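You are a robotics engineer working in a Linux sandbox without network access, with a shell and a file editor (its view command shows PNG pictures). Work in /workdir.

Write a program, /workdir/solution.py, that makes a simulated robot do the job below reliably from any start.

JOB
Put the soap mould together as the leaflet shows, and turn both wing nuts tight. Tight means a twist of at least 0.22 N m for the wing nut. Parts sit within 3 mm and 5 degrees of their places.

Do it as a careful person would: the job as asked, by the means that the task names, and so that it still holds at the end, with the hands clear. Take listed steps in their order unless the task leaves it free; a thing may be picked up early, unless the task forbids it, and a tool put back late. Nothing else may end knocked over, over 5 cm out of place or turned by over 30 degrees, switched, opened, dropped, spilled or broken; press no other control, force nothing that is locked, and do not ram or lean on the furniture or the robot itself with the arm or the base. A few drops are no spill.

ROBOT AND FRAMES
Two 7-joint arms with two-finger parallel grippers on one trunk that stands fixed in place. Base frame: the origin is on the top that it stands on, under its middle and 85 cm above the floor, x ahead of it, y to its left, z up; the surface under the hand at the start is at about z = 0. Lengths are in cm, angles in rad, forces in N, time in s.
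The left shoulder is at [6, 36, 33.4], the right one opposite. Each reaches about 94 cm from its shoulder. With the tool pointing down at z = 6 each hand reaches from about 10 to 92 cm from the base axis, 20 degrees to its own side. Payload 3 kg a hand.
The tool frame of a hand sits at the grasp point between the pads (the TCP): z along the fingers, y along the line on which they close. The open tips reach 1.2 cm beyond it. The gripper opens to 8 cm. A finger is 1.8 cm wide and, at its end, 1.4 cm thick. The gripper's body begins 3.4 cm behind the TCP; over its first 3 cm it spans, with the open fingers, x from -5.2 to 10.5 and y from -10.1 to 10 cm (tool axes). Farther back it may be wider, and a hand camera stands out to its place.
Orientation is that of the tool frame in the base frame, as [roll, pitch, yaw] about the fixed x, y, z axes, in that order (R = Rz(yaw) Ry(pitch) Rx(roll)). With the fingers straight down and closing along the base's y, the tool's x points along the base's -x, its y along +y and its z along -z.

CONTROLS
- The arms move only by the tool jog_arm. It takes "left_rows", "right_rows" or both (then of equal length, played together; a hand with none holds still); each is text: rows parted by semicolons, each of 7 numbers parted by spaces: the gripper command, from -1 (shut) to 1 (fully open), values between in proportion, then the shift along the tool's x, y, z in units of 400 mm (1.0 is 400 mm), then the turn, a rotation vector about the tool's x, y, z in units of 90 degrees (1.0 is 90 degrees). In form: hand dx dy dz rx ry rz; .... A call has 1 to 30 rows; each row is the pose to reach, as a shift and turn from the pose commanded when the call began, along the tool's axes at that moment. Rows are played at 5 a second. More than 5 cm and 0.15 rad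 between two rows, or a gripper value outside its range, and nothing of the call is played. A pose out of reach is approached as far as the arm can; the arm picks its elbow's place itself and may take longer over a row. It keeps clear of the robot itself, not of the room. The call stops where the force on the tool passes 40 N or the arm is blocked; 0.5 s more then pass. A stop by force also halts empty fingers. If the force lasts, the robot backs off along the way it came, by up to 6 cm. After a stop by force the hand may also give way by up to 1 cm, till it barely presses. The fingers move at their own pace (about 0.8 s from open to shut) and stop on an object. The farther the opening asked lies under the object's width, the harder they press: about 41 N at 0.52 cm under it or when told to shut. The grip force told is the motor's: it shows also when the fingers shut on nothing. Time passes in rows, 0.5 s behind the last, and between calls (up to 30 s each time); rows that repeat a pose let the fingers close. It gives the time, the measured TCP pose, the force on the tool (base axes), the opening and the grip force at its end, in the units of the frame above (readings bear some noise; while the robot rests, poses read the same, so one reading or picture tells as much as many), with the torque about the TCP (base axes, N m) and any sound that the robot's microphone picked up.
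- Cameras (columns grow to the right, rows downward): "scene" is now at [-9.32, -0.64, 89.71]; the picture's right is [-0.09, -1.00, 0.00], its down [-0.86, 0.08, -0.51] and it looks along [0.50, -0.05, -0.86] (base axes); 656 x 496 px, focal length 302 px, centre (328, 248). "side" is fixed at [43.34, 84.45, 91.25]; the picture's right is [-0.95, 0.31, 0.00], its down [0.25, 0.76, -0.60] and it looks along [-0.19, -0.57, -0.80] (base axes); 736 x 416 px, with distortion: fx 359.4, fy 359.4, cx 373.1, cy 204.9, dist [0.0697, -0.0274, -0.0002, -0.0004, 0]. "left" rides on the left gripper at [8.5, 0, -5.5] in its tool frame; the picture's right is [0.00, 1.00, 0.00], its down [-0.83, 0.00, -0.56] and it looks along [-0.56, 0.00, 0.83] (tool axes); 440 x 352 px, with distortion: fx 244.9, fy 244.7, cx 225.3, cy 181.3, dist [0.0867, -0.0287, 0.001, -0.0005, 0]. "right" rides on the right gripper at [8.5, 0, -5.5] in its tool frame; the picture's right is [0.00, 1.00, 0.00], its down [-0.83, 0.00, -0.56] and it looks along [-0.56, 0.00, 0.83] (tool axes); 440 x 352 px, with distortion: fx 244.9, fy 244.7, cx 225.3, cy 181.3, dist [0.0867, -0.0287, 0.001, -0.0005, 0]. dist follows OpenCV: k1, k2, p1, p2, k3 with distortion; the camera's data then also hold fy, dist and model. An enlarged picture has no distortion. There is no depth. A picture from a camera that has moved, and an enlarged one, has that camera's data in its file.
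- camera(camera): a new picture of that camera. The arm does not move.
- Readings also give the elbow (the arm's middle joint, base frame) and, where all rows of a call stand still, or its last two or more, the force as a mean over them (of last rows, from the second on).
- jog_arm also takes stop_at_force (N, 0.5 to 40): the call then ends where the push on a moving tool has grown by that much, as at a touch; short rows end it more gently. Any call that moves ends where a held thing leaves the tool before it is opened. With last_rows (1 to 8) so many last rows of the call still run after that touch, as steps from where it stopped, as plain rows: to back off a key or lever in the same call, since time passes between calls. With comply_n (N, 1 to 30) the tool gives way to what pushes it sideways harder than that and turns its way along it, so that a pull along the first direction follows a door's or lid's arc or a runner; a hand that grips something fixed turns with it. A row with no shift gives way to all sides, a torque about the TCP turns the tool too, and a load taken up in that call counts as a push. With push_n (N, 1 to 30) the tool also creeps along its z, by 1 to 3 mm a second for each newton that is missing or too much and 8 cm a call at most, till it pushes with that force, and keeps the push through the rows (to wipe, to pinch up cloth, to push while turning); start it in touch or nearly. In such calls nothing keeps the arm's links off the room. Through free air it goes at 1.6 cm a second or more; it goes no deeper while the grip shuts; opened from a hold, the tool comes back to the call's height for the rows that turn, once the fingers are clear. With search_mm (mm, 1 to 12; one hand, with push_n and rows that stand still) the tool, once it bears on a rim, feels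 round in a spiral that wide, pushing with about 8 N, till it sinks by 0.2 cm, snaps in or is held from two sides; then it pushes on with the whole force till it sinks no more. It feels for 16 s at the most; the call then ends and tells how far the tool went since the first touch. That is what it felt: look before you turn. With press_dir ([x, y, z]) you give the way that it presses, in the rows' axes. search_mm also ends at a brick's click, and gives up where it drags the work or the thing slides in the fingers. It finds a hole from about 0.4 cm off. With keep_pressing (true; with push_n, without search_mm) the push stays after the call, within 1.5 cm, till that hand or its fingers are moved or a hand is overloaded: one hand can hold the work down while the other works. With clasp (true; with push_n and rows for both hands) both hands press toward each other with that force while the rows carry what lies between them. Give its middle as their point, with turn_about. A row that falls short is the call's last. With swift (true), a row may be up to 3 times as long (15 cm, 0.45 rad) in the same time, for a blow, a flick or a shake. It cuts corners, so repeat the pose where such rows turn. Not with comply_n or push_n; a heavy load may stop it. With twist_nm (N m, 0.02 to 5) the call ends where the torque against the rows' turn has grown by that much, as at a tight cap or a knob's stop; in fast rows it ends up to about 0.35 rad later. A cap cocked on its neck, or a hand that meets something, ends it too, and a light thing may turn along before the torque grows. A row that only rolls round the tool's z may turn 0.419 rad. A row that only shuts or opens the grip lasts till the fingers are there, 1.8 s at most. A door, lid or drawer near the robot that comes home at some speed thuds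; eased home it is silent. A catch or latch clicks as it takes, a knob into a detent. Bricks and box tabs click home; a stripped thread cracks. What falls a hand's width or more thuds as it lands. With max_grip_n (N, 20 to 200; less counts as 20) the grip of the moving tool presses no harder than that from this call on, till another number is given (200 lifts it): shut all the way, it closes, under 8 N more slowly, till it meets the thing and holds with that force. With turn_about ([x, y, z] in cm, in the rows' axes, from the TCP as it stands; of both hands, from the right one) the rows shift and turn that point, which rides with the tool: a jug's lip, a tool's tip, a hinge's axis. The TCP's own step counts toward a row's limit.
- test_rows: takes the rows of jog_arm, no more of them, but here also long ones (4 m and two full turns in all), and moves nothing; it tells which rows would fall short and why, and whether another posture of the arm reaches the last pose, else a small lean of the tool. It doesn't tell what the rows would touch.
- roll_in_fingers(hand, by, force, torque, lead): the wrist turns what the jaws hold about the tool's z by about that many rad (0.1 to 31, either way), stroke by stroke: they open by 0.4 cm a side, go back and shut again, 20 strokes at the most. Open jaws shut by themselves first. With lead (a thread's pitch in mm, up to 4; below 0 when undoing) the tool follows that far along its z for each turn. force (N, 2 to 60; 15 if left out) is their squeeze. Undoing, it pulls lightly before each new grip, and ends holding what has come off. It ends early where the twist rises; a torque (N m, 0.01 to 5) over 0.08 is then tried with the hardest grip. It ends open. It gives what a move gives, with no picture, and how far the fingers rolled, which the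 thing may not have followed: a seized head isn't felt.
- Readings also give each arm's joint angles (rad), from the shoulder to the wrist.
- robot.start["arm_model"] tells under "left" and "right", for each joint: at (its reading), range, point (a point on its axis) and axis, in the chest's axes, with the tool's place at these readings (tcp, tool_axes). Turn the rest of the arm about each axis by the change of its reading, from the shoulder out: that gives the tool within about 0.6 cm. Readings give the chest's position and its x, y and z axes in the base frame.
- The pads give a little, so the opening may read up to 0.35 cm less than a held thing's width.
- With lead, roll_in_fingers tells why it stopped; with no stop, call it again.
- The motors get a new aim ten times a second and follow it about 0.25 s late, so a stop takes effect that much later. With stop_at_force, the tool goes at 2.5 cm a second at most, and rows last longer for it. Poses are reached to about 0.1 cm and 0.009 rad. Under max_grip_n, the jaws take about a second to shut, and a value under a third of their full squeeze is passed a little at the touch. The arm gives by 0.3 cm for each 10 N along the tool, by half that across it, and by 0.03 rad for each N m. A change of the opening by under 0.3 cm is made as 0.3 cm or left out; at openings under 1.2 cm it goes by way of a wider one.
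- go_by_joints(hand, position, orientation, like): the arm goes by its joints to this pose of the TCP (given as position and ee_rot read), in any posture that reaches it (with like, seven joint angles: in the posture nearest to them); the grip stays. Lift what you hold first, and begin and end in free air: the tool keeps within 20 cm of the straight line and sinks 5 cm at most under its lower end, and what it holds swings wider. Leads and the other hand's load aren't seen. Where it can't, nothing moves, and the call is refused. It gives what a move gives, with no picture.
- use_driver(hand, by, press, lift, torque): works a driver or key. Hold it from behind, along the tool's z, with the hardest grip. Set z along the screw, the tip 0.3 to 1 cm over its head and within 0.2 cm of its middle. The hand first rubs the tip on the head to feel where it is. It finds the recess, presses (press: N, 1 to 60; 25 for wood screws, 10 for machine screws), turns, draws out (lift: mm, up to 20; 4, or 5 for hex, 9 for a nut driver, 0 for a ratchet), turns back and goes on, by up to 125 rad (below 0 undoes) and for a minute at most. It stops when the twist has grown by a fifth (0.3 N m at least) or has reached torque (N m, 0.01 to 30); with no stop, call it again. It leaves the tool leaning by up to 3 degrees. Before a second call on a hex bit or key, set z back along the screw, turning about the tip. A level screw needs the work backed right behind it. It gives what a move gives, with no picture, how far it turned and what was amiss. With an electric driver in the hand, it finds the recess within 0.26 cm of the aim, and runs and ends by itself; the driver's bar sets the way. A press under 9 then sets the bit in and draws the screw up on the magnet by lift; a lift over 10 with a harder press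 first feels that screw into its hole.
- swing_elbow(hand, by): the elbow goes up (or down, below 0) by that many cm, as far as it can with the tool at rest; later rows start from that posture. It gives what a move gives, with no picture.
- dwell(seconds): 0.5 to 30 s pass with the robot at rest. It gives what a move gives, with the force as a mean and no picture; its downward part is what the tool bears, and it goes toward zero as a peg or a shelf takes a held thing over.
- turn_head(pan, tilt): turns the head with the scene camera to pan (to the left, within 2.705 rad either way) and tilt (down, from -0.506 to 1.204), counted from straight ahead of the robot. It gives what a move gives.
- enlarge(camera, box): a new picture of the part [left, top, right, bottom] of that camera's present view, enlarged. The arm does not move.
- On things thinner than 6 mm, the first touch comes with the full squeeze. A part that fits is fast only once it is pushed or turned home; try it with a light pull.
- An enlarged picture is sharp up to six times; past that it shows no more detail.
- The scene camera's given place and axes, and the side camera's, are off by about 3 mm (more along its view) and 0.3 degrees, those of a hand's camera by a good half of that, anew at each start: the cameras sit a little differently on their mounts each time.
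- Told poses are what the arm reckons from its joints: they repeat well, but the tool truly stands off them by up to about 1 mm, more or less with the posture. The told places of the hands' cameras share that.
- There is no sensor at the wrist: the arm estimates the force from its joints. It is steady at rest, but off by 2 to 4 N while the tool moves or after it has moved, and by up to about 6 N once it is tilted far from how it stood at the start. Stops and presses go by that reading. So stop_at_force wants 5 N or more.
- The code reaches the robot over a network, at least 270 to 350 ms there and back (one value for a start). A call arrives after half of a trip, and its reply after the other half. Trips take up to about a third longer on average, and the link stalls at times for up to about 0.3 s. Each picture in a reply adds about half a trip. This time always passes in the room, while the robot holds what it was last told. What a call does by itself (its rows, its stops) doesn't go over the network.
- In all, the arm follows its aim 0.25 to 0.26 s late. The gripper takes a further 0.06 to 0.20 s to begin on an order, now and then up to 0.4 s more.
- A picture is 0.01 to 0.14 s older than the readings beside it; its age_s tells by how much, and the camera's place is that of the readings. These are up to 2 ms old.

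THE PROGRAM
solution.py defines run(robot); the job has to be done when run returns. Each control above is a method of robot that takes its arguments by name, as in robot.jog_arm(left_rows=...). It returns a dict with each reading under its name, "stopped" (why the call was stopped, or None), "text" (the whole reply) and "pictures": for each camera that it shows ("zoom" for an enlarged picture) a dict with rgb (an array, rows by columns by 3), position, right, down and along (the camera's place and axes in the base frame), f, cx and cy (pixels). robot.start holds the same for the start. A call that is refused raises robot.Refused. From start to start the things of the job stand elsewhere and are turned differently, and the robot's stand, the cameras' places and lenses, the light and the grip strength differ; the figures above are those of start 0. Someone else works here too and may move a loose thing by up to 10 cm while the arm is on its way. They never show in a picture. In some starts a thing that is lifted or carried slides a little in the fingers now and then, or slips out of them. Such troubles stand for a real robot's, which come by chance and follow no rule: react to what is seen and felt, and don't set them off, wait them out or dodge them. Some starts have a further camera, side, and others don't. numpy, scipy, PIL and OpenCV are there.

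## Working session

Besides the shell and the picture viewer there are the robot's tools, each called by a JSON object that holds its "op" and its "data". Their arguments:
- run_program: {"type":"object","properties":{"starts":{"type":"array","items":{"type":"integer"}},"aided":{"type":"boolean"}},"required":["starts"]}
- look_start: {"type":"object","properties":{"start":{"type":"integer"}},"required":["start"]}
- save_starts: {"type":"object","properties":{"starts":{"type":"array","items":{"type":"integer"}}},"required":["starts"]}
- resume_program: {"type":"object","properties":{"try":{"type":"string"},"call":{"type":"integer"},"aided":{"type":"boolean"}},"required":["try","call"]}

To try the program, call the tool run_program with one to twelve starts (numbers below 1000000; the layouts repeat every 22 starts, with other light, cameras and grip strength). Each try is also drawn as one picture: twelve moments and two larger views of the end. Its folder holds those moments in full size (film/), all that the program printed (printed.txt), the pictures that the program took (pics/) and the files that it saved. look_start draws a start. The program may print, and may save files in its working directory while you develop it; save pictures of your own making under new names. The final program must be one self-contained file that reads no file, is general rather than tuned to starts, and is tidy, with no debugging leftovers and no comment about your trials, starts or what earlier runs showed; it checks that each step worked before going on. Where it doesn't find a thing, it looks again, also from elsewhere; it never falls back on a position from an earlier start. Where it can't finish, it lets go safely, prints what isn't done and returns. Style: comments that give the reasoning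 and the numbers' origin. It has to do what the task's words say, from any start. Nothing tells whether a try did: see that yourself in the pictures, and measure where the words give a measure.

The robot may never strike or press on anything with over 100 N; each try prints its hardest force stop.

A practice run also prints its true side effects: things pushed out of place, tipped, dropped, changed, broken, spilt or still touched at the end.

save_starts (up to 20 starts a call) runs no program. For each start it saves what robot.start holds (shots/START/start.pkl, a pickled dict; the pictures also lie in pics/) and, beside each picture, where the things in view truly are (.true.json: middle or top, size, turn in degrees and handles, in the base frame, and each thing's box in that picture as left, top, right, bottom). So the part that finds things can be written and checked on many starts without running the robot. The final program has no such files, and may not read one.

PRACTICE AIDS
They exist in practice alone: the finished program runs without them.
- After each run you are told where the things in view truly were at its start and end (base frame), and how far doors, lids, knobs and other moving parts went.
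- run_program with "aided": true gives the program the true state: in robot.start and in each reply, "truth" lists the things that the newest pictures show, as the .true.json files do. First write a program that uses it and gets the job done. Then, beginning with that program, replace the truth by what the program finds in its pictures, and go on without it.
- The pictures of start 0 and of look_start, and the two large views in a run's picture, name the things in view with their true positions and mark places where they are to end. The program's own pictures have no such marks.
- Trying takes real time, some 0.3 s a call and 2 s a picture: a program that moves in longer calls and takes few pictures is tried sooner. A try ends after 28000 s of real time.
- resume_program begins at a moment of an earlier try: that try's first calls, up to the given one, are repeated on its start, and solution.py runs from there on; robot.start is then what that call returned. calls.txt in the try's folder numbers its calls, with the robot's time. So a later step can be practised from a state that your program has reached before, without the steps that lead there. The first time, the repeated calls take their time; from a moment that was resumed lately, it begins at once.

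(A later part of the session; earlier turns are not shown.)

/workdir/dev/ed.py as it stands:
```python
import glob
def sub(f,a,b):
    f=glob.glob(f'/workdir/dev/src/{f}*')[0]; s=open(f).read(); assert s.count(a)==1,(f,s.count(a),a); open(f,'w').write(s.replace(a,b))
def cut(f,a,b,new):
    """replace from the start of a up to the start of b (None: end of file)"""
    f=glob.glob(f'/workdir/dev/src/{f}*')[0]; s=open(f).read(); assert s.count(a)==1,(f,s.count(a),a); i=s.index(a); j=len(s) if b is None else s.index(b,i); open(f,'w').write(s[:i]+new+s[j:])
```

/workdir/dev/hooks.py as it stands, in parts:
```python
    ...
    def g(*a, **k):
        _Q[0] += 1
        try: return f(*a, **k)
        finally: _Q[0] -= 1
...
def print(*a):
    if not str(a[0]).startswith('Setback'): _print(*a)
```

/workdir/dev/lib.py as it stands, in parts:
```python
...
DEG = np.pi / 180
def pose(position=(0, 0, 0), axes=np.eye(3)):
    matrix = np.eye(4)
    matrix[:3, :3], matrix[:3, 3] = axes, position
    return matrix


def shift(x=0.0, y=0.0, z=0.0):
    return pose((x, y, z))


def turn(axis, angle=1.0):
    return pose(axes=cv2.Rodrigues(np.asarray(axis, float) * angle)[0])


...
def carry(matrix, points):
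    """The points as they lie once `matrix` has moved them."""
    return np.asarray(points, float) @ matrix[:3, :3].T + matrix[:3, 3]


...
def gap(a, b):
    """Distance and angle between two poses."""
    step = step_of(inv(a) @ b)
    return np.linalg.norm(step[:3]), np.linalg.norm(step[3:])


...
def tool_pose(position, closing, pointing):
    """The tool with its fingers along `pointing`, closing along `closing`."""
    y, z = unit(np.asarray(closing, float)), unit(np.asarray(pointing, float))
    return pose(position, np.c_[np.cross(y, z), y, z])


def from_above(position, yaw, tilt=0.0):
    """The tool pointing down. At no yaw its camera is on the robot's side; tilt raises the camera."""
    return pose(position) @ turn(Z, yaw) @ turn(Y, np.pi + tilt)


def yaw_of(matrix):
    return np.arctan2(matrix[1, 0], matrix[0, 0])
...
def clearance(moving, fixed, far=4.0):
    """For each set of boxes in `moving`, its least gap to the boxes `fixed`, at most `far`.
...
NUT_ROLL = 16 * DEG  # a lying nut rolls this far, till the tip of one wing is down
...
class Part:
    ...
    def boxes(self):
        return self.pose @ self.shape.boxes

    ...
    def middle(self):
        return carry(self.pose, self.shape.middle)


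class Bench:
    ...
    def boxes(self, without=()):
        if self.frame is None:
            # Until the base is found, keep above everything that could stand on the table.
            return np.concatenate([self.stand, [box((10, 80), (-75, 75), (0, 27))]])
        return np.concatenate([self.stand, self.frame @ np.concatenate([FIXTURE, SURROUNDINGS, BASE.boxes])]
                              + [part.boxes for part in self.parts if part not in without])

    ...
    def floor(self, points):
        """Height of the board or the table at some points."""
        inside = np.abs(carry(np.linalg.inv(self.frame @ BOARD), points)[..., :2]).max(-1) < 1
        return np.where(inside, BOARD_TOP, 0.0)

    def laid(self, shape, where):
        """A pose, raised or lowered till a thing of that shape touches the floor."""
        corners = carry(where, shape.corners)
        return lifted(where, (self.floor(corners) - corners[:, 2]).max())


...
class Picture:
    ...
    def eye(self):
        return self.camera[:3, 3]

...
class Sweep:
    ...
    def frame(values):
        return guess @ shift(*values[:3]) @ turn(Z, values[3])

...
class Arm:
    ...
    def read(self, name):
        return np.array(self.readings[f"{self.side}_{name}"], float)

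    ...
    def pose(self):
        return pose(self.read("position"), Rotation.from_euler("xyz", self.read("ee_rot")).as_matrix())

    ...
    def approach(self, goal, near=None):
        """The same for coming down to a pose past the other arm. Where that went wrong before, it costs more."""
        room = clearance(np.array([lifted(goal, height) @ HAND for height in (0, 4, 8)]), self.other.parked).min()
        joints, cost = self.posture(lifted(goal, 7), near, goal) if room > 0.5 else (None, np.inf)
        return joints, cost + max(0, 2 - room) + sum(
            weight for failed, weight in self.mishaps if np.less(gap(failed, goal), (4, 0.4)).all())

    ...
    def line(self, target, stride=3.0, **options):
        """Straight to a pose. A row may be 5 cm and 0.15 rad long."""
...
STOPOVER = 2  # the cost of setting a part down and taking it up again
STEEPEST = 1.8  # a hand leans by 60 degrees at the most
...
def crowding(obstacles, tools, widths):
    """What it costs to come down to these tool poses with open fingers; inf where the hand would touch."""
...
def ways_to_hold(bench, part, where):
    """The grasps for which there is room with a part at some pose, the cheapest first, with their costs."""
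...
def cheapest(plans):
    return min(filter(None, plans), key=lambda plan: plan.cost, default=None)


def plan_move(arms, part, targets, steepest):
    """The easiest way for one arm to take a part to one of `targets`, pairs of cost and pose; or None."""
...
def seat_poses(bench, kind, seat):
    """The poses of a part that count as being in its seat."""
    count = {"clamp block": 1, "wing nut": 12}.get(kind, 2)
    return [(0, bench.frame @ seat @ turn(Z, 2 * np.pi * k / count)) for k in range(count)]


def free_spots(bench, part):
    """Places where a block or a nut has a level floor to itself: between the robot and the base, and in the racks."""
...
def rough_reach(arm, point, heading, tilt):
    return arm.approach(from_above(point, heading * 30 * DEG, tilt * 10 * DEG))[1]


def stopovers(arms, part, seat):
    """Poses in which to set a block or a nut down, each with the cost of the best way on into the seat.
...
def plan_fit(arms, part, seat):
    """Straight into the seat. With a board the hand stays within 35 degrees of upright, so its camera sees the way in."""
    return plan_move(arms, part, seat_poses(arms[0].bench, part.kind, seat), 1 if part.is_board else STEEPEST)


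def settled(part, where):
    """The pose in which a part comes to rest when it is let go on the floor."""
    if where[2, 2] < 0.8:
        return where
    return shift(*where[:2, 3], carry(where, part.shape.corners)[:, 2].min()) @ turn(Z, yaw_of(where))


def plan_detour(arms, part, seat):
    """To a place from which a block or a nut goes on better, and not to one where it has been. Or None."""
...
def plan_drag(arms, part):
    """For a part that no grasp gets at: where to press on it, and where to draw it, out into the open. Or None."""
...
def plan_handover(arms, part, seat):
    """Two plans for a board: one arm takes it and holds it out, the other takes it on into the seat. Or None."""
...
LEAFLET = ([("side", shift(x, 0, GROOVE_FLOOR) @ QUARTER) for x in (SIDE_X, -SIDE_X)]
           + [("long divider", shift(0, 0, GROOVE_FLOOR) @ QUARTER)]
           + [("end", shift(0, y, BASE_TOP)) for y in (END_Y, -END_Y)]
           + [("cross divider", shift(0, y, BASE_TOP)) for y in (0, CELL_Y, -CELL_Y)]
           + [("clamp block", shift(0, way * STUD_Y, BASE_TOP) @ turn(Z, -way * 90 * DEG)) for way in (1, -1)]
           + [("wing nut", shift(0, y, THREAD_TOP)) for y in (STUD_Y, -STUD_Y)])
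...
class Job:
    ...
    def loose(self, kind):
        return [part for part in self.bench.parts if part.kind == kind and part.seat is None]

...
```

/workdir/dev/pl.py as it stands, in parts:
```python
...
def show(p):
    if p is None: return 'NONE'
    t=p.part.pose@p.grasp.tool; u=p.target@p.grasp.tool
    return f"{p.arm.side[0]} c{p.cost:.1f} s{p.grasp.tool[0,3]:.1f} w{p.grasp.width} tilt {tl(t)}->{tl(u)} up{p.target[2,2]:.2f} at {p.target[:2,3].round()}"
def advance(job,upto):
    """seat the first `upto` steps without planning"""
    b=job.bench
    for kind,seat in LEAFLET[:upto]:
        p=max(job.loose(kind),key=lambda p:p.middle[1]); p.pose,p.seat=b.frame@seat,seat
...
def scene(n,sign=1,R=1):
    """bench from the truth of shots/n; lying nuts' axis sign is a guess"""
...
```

```bash
cd /workdir && cat > dev/mc.py <<'E'
"""mc.py kind first last : random loose poses, planning chain only"""
from pl import *
import lib
def random_pose(rg,b,part,kind):
    sh=part.shape
    for _ in range(999):
        if os.environ.get('NEAR'): xy=(rg.uniform(-24,-5),rg.uniform(-30,22))
        else: xy=(rg.uniform(-26,12),rg.uniform(-34,28))
        if kind=='wing nut': R=np.eye(4) if rg.random()<.2 else turn(X,90*DEG)@turn(Z,rg.choice([-1,1])*NUT_ROLL)
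        elif kind=='clamp block': R=[np.eye(4),turn(X,90*DEG),turn(X,-90*DEG),turn(Y,-90*DEG),turn(X,180*DEG)][rg.choice(5,p=[.3,.25,.25,.15,.05])]
        else: R=turn(X,rg.choice([-90,90])*DEG)
        w=b.laid(sh,b.frame@shift(*xy)@turn(Z,rg.uniform(0,6.3))@R@pose(-sh.middle)); c=carry(w,sh.corners)
        if b.floor(carry(w,sh.middle))<b.floor(c).max(): continue
        ob=b.boxes((part,)); ob=ob[ob[:,2,3]+np.abs(ob[:,2,:3]).sum(1)>c[:,2].min()+.3]
        if clearance(w@sh.boxes,ob)>0: return w
def step(job,kind,seat):
    parts=job.loose(kind)[:1]; arms=job.arms
    p=cheapest(plan_fit(arms,q,seat) for q in parts)
    if not parts[0].is_board and (p is None or p.cost>9):
        d=cheapest(plan_detour(arms,q,seat) for q in parts)
        if d and d is cheapest([p,d]): return 'via',d
    if p: return 'fit',p
    if parts[0].is_board:
        h=plan_handover(arms,parts[0],seat)
        if h: return 'hand',h[1]
    p=plan_drag(arms,parts[0])
    return ('drag',p) if p else ('NONE',None)
def case(kind,seed):
    rg=np.random.default_rng(seed); n=int(rg.integers(22)); job,b=scene(n)
    ks=[i for i,(k,_) in enumerate(LEAFLET) if k==kind]; k=int(rg.choice(ks)); advance(job,k); seat=LEAFLET[k][1]
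    part=job.loose(kind)[0]; part.pose=random_pose(rg,b,part,kind); return rg,n,job,b,part,seat
if __name__=='__main__':
  kind={'nut':'wing nut','block':'clamp block','cross':'cross divider','long':'long divider'}.get(sys.argv[1],sys.argv[1])
  for seed in (range(int(sys.argv[2]),int(sys.argv[3])) if sys.argv[2]!='=' else map(int,sys.argv[3:])):
    rg,n,job,b,part,seat=case(kind,seed); t0=time.time(); line=[]
    head=f"{seed} L{n} base{b.frame[:2,3].round()} rel{(part.middle-b.frame[:3,3])[:2].round(1)} up{part.pose[2,:3].round(1)} yaw{yaw_of(part.pose)/DEG:.0f}"
    for _ in range(10):
        how,p=step(job,kind,seat); line.append(how+(f"({p.cost:.0f})" if p else ''))
        if how in('fit','hand','NONE'): break
        part.visited.append(part.pose)
        if how=='via': w=settled(part,p.target)
        else:
            w=pose((p.target-part.pose)[:3,3]*rg.uniform(.75,1))@part.pose; m=carry(w,part.shape.middle); line[-1]+=str((m-b.frame[:3,3])[:2].round())
            w=pose(m)@turn(Z,rg.normal()*.12)@pose(-m)@w
            if kind=='wing nut' and abs(w[2,2])<.7: w=tool_pose(m,Z,w[:3,2]*(1,1,0))@turn(Z,rg.choice([-1,1])*NUT_ROLL)@pose(-part.shape.middle)
            w=b.laid(part.shape,w)
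        part.pose=w
    print('OK  ' if how in('fit','hand') else 'FAIL',head,' '.join(line),f'{time.time()-t0:.0f}s',flush=True); rough_reach.cache_clear()
E
(timeout 570 dev/par dev/mc.py "nut 0 16" "nut 16 32")
```

```text
FAIL 0 L18 base[37.  3.] rel[  5.  -33.8] up[0.3 1.  0. ] yaw12 NONE 27s
OK   1 L10 base[37. -2.] rel[ -8.8 -25.7] up[0.3 1.  0. ] yaw73 via(13) fit(1) 25s
OK   2 L18 base[37.  3.] rel[-14.7  16.5] up[0. 0. 1.] yaw-143 fit(2) 0s
OK   3 L17 base[37. -2.] rel[ -7.8 -24.1] up[-0.3  1.   0. ] yaw41 via(15) via(11) fit(1) 33s
OK   4 L15 base[32.  3.] rel[-6.6 26.5] up[0. 0. 1.] yaw-141 drag(-4)[-7. 18.] drag(-8)[-4. 18.] fit(3) 24s
OK   5 L14 base[37. -2.] rel[-10.5 -31.2] up[0. 0. 1.] yaw1 fit(2) 0s
OK   6 L9 base[37. -2.] rel[-13.  -11.1] up[-0.3  1.   0. ] yaw-132 via(15) via(11) fit(0) 32s
FAIL 7 L20 base[32.  8.] rel[ 8.1 14.1] up[-0.3  1.   0. ] yaw-45 NONE 15s
FAIL 8 L15 base[32.  3.] rel[-15.2 -33. ] up[0. 0. 1.] yaw142 NONE 15s
OK   9 L9 base[37. -2.] rel[-15.1   3.4] up[0.3 1.  0. ] yaw-30 via(12) fit(0) 27s
OK   10 L17 base[37. -2.] rel[-20.8   8.7] up[-0.3  1.   0. ] yaw-15 via(16) via(11) fit(0) 36s
OK   11 L2 base[37.  8.] rel[  9.3 -29.6] up[0. 0. 1.] yaw-18 drag(-3)[  7. -25.] fit(2) 24s
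OK   12 L13 base[37. -7.] rel[-16.2 -22.4] up[0.3 1.  0. ] yaw-27 via(21) via(13) fit(3) 31s
FAIL 13 L19 base[37. -2.] rel[ 6.5 16.3] up[-0.3  1.   0. ] yaw-18 NONE 24s
OK   14 L3 base[37.  3.] rel[-12.3   9.6] up[-0.3  1.   0. ] yaw-162 via(12) fit(0) 29s
OK   15 L20 base[32.  8.] rel[-20.4  10.6] up[0.3 1.  0. ] yaw-8 drag(-2)[-22.  13.] via(13) fit(2) 27s
OK   16 L11 base[37.  3.] rel[ -9.6 -28.2] up[-0.3  1.   0. ] yaw8 via(15) via(11) fit(1) 36s
OK   17 L16 base[32.  3.] rel[-19.9   0.6] up[-0.3  1.   0. ] yaw139 drag(-0)[-21.   3.] via(15) fit(3) 26s
OK   18 L19 base[37. -2.] rel[-14.1  11.6] up[-0.3  1.   0. ] yaw-39 via(12) fit(1) 22s
OK   19 L12 base[32. -2.] rel[  9.2 -17. ] up[0. 0. 1.] yaw112 drag(-1)[  9. -23.] fit(2) 13s
OK   20 L19 base[37. -2.] rel[ -8.5 -26.5] up[-0.3  1.   0. ] yaw26 via(17) via(12) fit(1) 31s
OK   21 L6 base[37.  8.] rel[-26.  -17.9] up[0.3 1.  0. ] yaw-85 via(21) via(12) fit(1) 37s
FAIL 22 L16 base[32.  3.] rel[ 6.4 17.9] up[0. 0. 1.] yaw-160 NONE 14s
OK   23 L0 base[32.  3.] rel[ -1.6 -26. ] up[0. 0. 1.] yaw-124 fit(6) 0s
OK   24 L8 base[37.  3.] rel[  7.2 -28.6] up[0.3 1.  0. ] yaw-64 via(17) via(11) fit(0) 35s
OK   25 L11 base[37.  3.] rel[-26.  -20.6] up[-0.3  1.   0. ] yaw70 via(18) via(13) fit(2) 42s
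FAIL 26 L18 base[37.  3.] rel[ -1.9 -23.5] up[0.3 1.  0. ] yaw63 drag(4)[ -2. -21.] drag(-5)[ -2. -24.] drag(5)[ -2. -26.] drag(8)[ -2. -21.] drag(5)[ -2. -19.] drag(13)[ -2. -21.] drag(5)[ -2. -24.] drag(8)[ -2. -27.] drag(9)[ -2. -29.] drag(11)[ -3. -32.] 94s
OK   27 L0 base[32.  3.] rel[-14.1 -26.5] up[-0.3  1.   0. ] yaw-75 via(18) via(12) fit(1) 23s
OK   28 L14 base[37. -2.] rel[-13.5  20.3] up[-0.3  1.   0. ] yaw-77 via(13) fit(2) 30s
OK   29 L20 base[32.  8.] rel[-11.  -10.4] up[0. 0. 1.] yaw86 fit(2) 1s
OK   30 L2 base[37.  8.] rel[ -9.7 -28.3] up[-0.3  1.   0. ] yaw-47 via(16) via(12) fit(0) 35s
OK   31 L12 base[32. -2.] rel[-23.4   7.7] up[-0.3  1.   0. ] yaw14 drag(-3)[-23.  12.] drag(-3)[-20.  12.] via(21) via(14) fit(3) 46s
```

```bash
cd /workdir && (NEAR=1 timeout 570 dev/par dev/mc.py "block 100 130" "end 200 225")
```

```text
OK   100 L16 base[32.  3.] rel[-12.7 -15. ] up[0. 0. 1.] yaw-9 fit(2) 0s
OK   101 L6 base[37.  8.] rel[-19.7  11.9] up[ 0. -1.  0.] yaw170 drag(-11)[-21.  14.] via(10) fit(3) 15s
OK   102 L9 base[37. -2.] rel[-12.9  12.8] up[0. 0. 1.] yaw-113 fit(2) 0s
OK   103 L12 base[32. -2.] rel[-19.7 -20.5] up[1. 0. 0.] yaw-50 drag(-3)[-20. -16.] drag(3)[-21. -18.] drag(3)[-21. -16.] drag(-5)[-19. -17.] via(13) fit(7) 18s
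OK   104 L15 base[32.  3.] rel[-10.8 -18.8] up[0. 0. 1.] yaw135 fit(1) 0s
OK   105 L6 base[37.  8.] rel[-14.6   1.3] up[ 0. -1.  0.] yaw-95 via(14) via(11) fit(2) 11s
OK   106 L12 base[32. -2.] rel[-21.4 -13.1] up[0. 0. 1.] yaw116 via(6) fit(2) 7s
OK   107 L2 base[37.  8.] rel[-14.9  -3.9] up[ 0. -1.  0.] yaw177 drag(-7)[-19. -11.] via(10) fit(2) 16s
FAIL 108 L0 base[32.  3.] rel[-12.  -23.9] up[0. 1. 0.] yaw87 drag(-12)[-11. -22.] drag(-10)[ -9. -24.] drag(-12)[-11. -27.] drag(-9)[-12. -24.] drag(-9)[-11. -22.] drag(-12)[-13. -22.] drag(-8)[-11. -21.] drag(-5)[-13. -22.] drag(-6)[-11. -21.] drag(-2)[-13. -22.] 38s
OK   109 L12 base[32. -2.] rel[-20.3 -22.1] up[0. 1. 0.] yaw-164 drag(5)[-22. -20.] drag(-8)[-22. -17.] drag(-3)[-22. -14.] drag(-2)[-22. -20.] via(15) via(8) fit(2) 24s
OK   110 L13 base[37. -7.] rel[-14.3   7.1] up[0. 1. 0.] yaw87 via(15) via(11) fit(3) 24s
OK   111 L10 base[37. -2.] rel[-20.8  -3.7] up[ 0. -1.  0.] yaw-83 via(16) via(10) fit(2) 17s
OK   112 L4 base[32.  3.] rel[-14.6  13. ] up[0. 0. 1.] yaw113 fit(3) 0s
OK   113 L6 base[37.  8.] rel[-21.2 -15.5] up[ 0. -1.  0.] yaw-63 via(17) via(11) fit(3) 16s
OK   114 L3 base[37.  3.] rel[-21.3  -7.5] up[ 0. -1.  0.] yaw-140 via(15) via(12) fit(1) 18s
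OK   115 L13 base[37. -7.] rel[-12.5  -1.7] up[1. 0. 0.] yaw0 via(10) via(9) fit(2) 17s
OK   116 L5 base[37. -2.] rel[-12.6 -14.4] up[0. 1. 0.] yaw113 via(13) via(11) fit(5) 15s
OK   117 L2 base[37.  8.] rel[-21.    1.4] up[0. 1. 0.] yaw-175 via(17) via(15) via(15) via(16) via(10) fit(1) 36s
OK   118 L8 base[37.  3.] rel[-23.3   5. ] up[1. 0. 0.] yaw158 via(8) fit(1) 11s
OK   119 L9 base[37. -2.] rel[-10.1  12.6] up[0. 0. 1.] yaw-87 fit(4) 0s
OK   120 L7 base[37. -2.] rel[-22.9 -16.9] up[ 0. -1.  0.] yaw-151 drag(-10)[-22. -15.] via(14) via(8) fit(1) 22s
OK   121 L5 base[37. -2.] rel[-23.4  10.5] up[ 0. -1.  0.] yaw-19 via(11) fit(1) 11s
OK   122 L18 base[37.  3.] rel[-20.7 -10.4] up[0. 0. 1.] yaw-63 fit(3) 0s
OK   123 L0 base[32.  3.] rel[-23.  -18.5] up[0. 0. 1.] yaw63 drag(-10)[-21. -20.] fit(5) 13s
OK   124 L19 base[37. -2.] rel[-10.7 -27.3] up[0. 0. 1.] yaw-19 fit(1) 0s
OK   125 L9 base[37. -2.] rel[-21.7   1.7] up[ 0. -1.  0.] yaw80 via(13) via(9) fit(1) 15s
OK   126 L6 base[37.  8.] rel[-22.   12.5] up[1. 0. 0.] yaw-168 via(11) fit(3) 8s
OK   127 L11 base[37.  3.] rel[-20.  -14.4] up[1. 0. 0.] yaw114 via(10) fit(4) 6s
FAIL 128 L15 base[32.  3.] rel[-15.   -7.5] up[0. 1. 0.] yaw29 drag(-7)[-11. -15.] drag(-12)[-13. -17.] drag(-12)[-12. -19.] drag(-12)[-11. -21.] drag(-9)[-12. -19.] drag(-10)[-10. -17.] drag(-9)[-10. -22.] drag(-9)[-10. -20.] drag(-9)[-13. -15.] drag(-9)[-10. -20.] 55s
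FAIL 129 L12 base[32. -2.] rel[-19.6  16.7] up[1. 0. 0.] yaw-80 drag(-10)[-21.  19.] drag(-9)[-21.  22.] drag(-9)[-20.  24.] drag(-8)[-23.  24.] drag(-7)[-24.  21.] drag(-6)[-19.  19.] drag(-8)[-19.  21.] drag(-6)[-22.  20.] drag(-6)[-24.  20.] drag(-3)[-22.  19.] 53s
Traceback (most recent call last):
  File "/workdir/dev/mc.py", line 38, in <module>
    how,p=step(job,kind,seat); line.append(how+(f"({p.cost:.0f})" if p else ''))
          ~~~~^^^^^^^^^^^^^^^
  File "/workdir/dev/mc.py", line 26, in step
    p=plan_drag(arms,parts[0])
  File "/workdir/dev/lib.py", line 1499, in plan_drag
    top = np.r_[part.middle[:2], spots[np.linalg.norm((spots - part.middle)[:, :2], axis=1) < 1.2, 2].max()]
                                 ~~~~~~~~~~~~~~~~~~~~~~~~~~~~~~~~~~~~~~~~~~~~~~~~~~~~~~~~~~~~~~~~~~~~~~~~^^
ValueError: zero-size array to reduction operation maximum which has no identity
```

```bash
cd /workdir && cat > /tmp/edit.py <<'E'
from ed import *
sub('60','''    top = np.r_[part.middle[:2], spots[np.linalg.norm((spots - part.middle)[:, :2], axis=1) < 1.2, 2].max()]
''','''    aside = np.linalg.norm((spots - part.middle)[:, :2], axis=1)
    top = np.r_[part.middle[:2], spots[aside < aside.min() + 1, 2].max()]
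''')
E
PYTHONPATH=dev python /tmp/edit.py; cat > /tmp/s3.py <<'E'
import os; os.environ['NEAR']='1'
from mc import *
for seed in (108,128,129):
    rg,n,job,b,part,seat=case('clamp block',seed); arms=job.arms
    print('==',seed,seat[:2,3],part.pose[:3,2],'parts',[(p.kind,(p.middle-b.frame[:3,3])[:2].round()) for p in b.parts if p.seat is None])
    T=stopovers(arms,part,seat); T.sort(key=lambda t:t[0]); print('spots',len(free_spots(b,part)),'targets',len(T))
    for up in ((0,0,1),(0,1,0),(0,-1,0),(1,0,0)):
        t=[x for x in T if x[1][2,:3]@up>.9]; print('  up',up,len(t),[(round(c,1),(w[:2,3]-b.frame[:2,3]).round().tolist(),round(yaw_of(w)/DEG)) for c,w in t[:4]])
    ways=ways_to_hold(b,part,part.pose); print('ways',len(ways), sum(min(a.approach(part.pose@g.tool)[1] for a in arms)<99 for c,g in ways[:60]))
    unwanted=[part.pose]
    for _ in range(8):
        T=[(c,w) for c,w in T if all(np.greater(gap(w,e),(3,.4)).any() for e in unwanted)]
        plan=plan_move(arms,part,T,STEEPEST)
        if plan is None: print('none'); break
        promised=next(c for c,w in T if np.array_equal(w,plan.target))
        now,part.pose=part.pose,settled(part,plan.target)
        on=plan_move(arms,part,seat_poses(b,part.kind,seat)+[t for t in T if t[0]<promised-STOPOVER],STEEPEST); part.pose=now
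        print('  ',show(plan),'promised',round(promised,1),'->',show(on)); unwanted=[plan.target]
E
timeout 500 dev/py /tmp/s3.py
```

```text
== 108 [  0.   -11.45] [ 1.   -0.06  0.  ] parts [('clamp block', array([-12., -24.])), ('wing nut', array([-16.,  -9.])), ('wing nut', array([-15., -17.]))]
spots 9 targets 105
  up (0, 0, 1) 100 [(np.float64(2.2), [-11.0, -21.0], 0), (np.float64(2.2), [-11.0, -21.0], 30), (np.float64(2.2), [-10.0, -22.0], 60), (np.float64(2.2), [-10.0, -22.0], 90)]
  up (0, 1, 0) 0 []
  up (0, -1, 0) 0 []
  up (1, 0, 0) 5 [(np.float64(10.7), [-24.0, -23.0], -120), (np.float64(11.3), [-24.0, 17.0], 120), (np.float64(13.1), [-10.0, -18.0], 90), (np.float64(13.2), [-12.0, -20.0], 150)]
ways 52 46
none
== 128 [  0.   -11.45] [ 0.48 -0.88  0.  ] parts [('clamp block', array([-15.,  -7.])), ('wing nut', array([-13., -27.])), ('wing nut', array([-17., -22.]))]
spots 11 targets 153
  up (0, 0, 1) 124 [(np.float64(2.2), [-11.0, -21.0], -30), (np.float64(2.2), [-10.0, -20.0], -60), (np.float64(2.2), [-11.0, -21.0], 0), (np.float64(2.2), [-11.0, -21.0], 30)]
  up (0, 1, 0) 7 [(np.float64(11.8), [-26.0, 16.0], 60), (np.float64(11.9), [-26.0, 8.0], 90), (np.float64(11.9), [-15.0, -13.0], 30), (np.float64(12.0), [-25.0, -23.0], 120)]
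  up (0, -1, 0) 7 [(np.float64(12.4), [-25.0, 17.0], -120), (np.float64(12.5), [-26.0, 10.0], -90), (np.float64(12.6), [-14.0, -12.0], -150), (np.float64(12.6), [-26.0, -22.0], -60)]
  up (1, 0, 0) 15 [(np.float64(10.5), [-24.0, -23.0], -120), (np.float64(10.8), [-25.0, 16.0], 150), (np.float64(10.9), [-26.0, 9.0], 180), (np.float64(11.1), [-26.0, -15.0], 180)]
ways 0 0
none
== 129 [ 0.   11.45] [-0.18  0.98  0.  ] parts [('clamp block', array([-20.,  17.])), ('clamp block', array([-14.,   2.])), ('wing nut', array([-11., -11.])), ('wing nut', array([-17., -12.]))]
spots 8 targets 95
  up (0, 0, 1) 88 [(np.float64(2.0), [-3.0, 22.0], -120), (np.float64(2.3), [-4.0, 20.0], 90), (np.float64(2.5), [-13.0, 8.0], 60), (np.float64(2.5), [-14.0, 9.0], 30)]
  up (0, 1, 0) 0 []
  up (0, -1, 0) 0 []
  up (1, 0, 0) 7 [(np.float64(11.0), [-14.0, -23.0], -120), (np.float64(11.1), [-24.0, 23.0], 120), (np.float64(11.7), [-13.0, -24.0], -90), (np.float64(12.1), [-16.0, -21.0], 180)]
ways 36 7
none
```

```bash
cd /workdir && python - <<'E'
s=open('dev/mc.py').read()
s=s.replace("    if parts[0].is_board:\n        h=","    if kind!='wing nut':\n        h=")
open('dev/mc.py','w').write(s)
E
(NEAR=1 timeout 570 dev/par dev/mc.py "block = 101 103 107 108 109 120 128 129 123" "end 200 225")
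```

```text
OK   101 L6 base[37.  8.] rel[-19.7  11.9] up[ 0. -1.  0.] yaw170 drag(-11)[-21.  14.] via(10) fit(3) 17s
OK   103 L12 base[32. -2.] rel[-19.7 -20.5] up[1. 0. 0.] yaw-50 drag(-3)[-20. -16.] drag(3)[-21. -18.] drag(3)[-21. -16.] drag(-5)[-19. -17.] via(13) fit(7) 21s
OK   107 L2 base[37.  8.] rel[-14.9  -3.9] up[ 0. -1.  0.] yaw177 drag(-7)[-19. -11.] via(10) fit(2) 18s
FAIL 108 L0 base[32.  3.] rel[-12.  -23.9] up[0. 1. 0.] yaw87 drag(-12)[-11. -22.] drag(-10)[ -9. -24.] drag(-12)[-11. -27.] drag(-9)[-12. -24.] drag(-9)[-11. -22.] drag(-12)[-13. -22.] drag(-8)[-11. -21.] drag(-5)[-13. -22.] drag(-6)[-11. -21.] drag(-2)[-13. -22.] 53s
OK   109 L12 base[32. -2.] rel[-20.3 -22.1] up[0. 1. 0.] yaw-164 drag(5)[-22. -20.] drag(-8)[-22. -17.] drag(-3)[-22. -14.] drag(-2)[-22. -20.] via(15) via(8) fit(2) 25s
OK   120 L7 base[37. -2.] rel[-22.9 -16.9] up[ 0. -1.  0.] yaw-151 hand(2) 14s
OK   128 L15 base[32.  3.] rel[-15.   -7.5] up[0. 1. 0.] yaw29 drag(-7)[-11. -15.] drag(-12)[-13. -17.] drag(-12)[-12. -19.] drag(-12)[-11. -21.] drag(-9)[-12. -19.] drag(-10)[-10. -17.] drag(-9)[-10. -22.] hand(2) 50s
OK   129 L12 base[32. -2.] rel[-19.6  16.7] up[1. 0. 0.] yaw-80 hand(3) 6s
OK   123 L0 base[32.  3.] rel[-23.  -18.5] up[0. 0. 1.] yaw63 drag(-10)[-21. -20.] fit(5) 14s
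FAIL 200 L0 base[32.  3.] rel[-22.8 -10.8] up[ 0. -1.  0.] yaw87 drag(5)[-23. -13.] drag(6)[-23. -16.] NONE 5s
OK   201 L6 base[37.  8.] rel[-23.9   1.7] up[0. 1. 0.] yaw84 drag(-4)[-22.   3.] hand(3) 5s
FAIL 202 L4 base[32.  3.] rel[-15.6  -0.7] up[0. 1. 0.] yaw-58 NONE 1s
OK   203 L6 base[37.  8.] rel[-22.3  -9.4] up[ 0. -1.  0.] yaw77 hand(1) 1s
FAIL 204 L16 base[32.  3.] rel[-20.9   1.8] up[0. 1. 0.] yaw-86 NONE 1s
OK   205 L11 base[37.  3.] rel[-23.7 -13. ] up[ 0. -1.  0.] yaw-92 hand(3) 1s
OK   206 L11 base[37.  3.] rel[-22.1  -4.7] up[0. 1. 0.] yaw74 drag(-5)[-22. -13.] hand(3) 3s
OK   207 L2 base[37.  8.] rel[-23.1   2.2] up[0. 1. 0.] yaw-67 hand(2) 1s
FAIL 208 L19 base[37. -2.] rel[-21.1   1.8] up[0. 1. 0.] yaw82 NONE 1s
FAIL 209 L15 base[32.  3.] rel[-16.5   4.4] up[0. 1. 0.] yaw119 NONE 1s
OK   210 L5 base[37. -2.] rel[-23.7   8.6] up[ 0. -1.  0.] yaw114 drag(-4)[-24.  18.] hand(3) 3s
OK   211 L3 base[37.  3.] rel[-16.1   2.9] up[0. 1. 0.] yaw80 drag(-5)[-14.   7.] hand(2) 5s
FAIL 212 L0 base[32.  3.] rel[-21.4  -4. ] up[0. 1. 0.] yaw-107 NONE 1s
OK   213 L3 base[37.  3.] rel[-19.8 -26.9] up[ 0. -1.  0.] yaw101 hand(1) 1s
FAIL 214 L0 base[32.  3.] rel[-21.6 -21. ] up[0. 1. 0.] yaw-85 NONE 1s
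OK   215 L19 base[37. -2.] rel[-22.9 -11.3] up[ 0. -1.  0.] yaw-82 hand(4) 1s
FAIL 216 L21 base[32. -2.] rel[-21.8  15.8] up[ 0. -1.  0.] yaw100 drag(6)[-20.  18.] drag(6)[-20.  21.] drag(4)[-22.  19.] drag(10)[-20.  21.] drag(6)[-20.  18.] drag(-0)[-18.  20.] drag(5)[-17.  17.] drag(6)[-18.  15.] NONE 14s
OK   217 L16 base[32.  3.] rel[-14.5 -22.8] up[0. 1. 0.] yaw37 hand(4) 1s
FAIL 218 L12 base[32. -2.] rel[-23.4  -9.1] up[0. 1. 0.] yaw-101 NONE 1s
OK   219 L3 base[37.  3.] rel[-15.6  18.1] up[ 0. -1.  0.] yaw80 hand(3) 1s
OK   220 L17 base[37. -2.] rel[-16.1 -29.6] up[0. 1. 0.] yaw-113 hand(4) 1s
OK   221 L7 base[37. -2.] rel[-21.2  17.8] up[ 0. -1.  0.] yaw76 drag(-7)[-23.  20.] hand(3) 4s
FAIL 222 L8 base[37.  3.] rel[-23.  -17.4] up[0. 1. 0.] yaw-62 NONE 1s
OK   223 L7 base[37. -2.] rel[-20.8 -12.3] up[ 0. -1.  0.] yaw-102 hand(4) 1s
OK   224 L18 base[37.  3.] rel[-22.5 -14.1] up[ 0. -1.  0.] yaw-107 hand(3) 1s
```

```bash
cd /workdir && cat > /tmp/s4.py <<'E'
import os; os.environ['NEAR']='1'
from mc import *
for seed in (202,204,208,209,212,214,218,222):
    rg,n,job,b,part,seat=case('end',seed); arms=job.arms
    ways=ways_to_hold(b,part,part.pose); ok=[(c,g) for c,g in ways if min(a.approach(part.pose@g.tool)[1] for a in arms)<99]
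    ob=b.boxes((part,)); top=np.r_[part.middle[:2],carry(part.pose,part.shape.corners)[:,2].max()]
    spots=carry(part.pose,part.shape.spots); aside=np.linalg.norm((spots-part.middle)[:,:2],axis=1)
    st=list(itertools.product(range(12),np.arange(-3,4)*1.5)); tools=[from_above(top+0.3*Z,h*30*DEG,t*10*DEG)@shift(t/5,0,-1.2) for h,t in st]
    cr=crowding(ob,tools,[0]*len(tools))
    print(seed,part.middle.round(1),'ways',len(ways),'reach',len(ok),[(g.tool[0,3],g.width) for c,g in ok][:4],'top',top[2].round(2),spots[aside<aside.min()+1,2].max().round(2),'press free',(cr<99).sum(),'reach',sum(a.approach(t)[1]<99 for t,c in zip(tools,cr) if c<99 for a in arms))
E
timeout 500 dev/py /tmp/s4.py
```

```text
202 [16.1  2.5  1.5] ways 0 reach 0 [] top 2.1 2.11 press free 8 reach 0
204 [10.9  4.9  0.6] ways 0 reach 0 [] top 1.2 1.21 press free 2 reach 0
208 [15.7 -0.   0.6] ways 2 reach 0 [] top 1.2 1.21 press free 4 reach 0
209 [15.2  7.6  1.5] ways 0 reach 0 [] top 2.1 2.11 press free 7 reach 3
212 [10.4 -0.8  0.6] ways 0 reach 0 [] top 1.2 1.21 press free 2 reach 0
214 [ 10.1 -17.9   0.6] ways 18 reach 0 [] top 1.2 1.21 press free 19 reach 3
218 [  8.4 -10.9   0.6] ways 15 reach 0 [] top 1.2 1.21 press free 17 reach 0
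222 [ 13.8 -14.2   0.6] ways 12 reach 0 [] top 1.2 1.21 press free 14 reach 2
```

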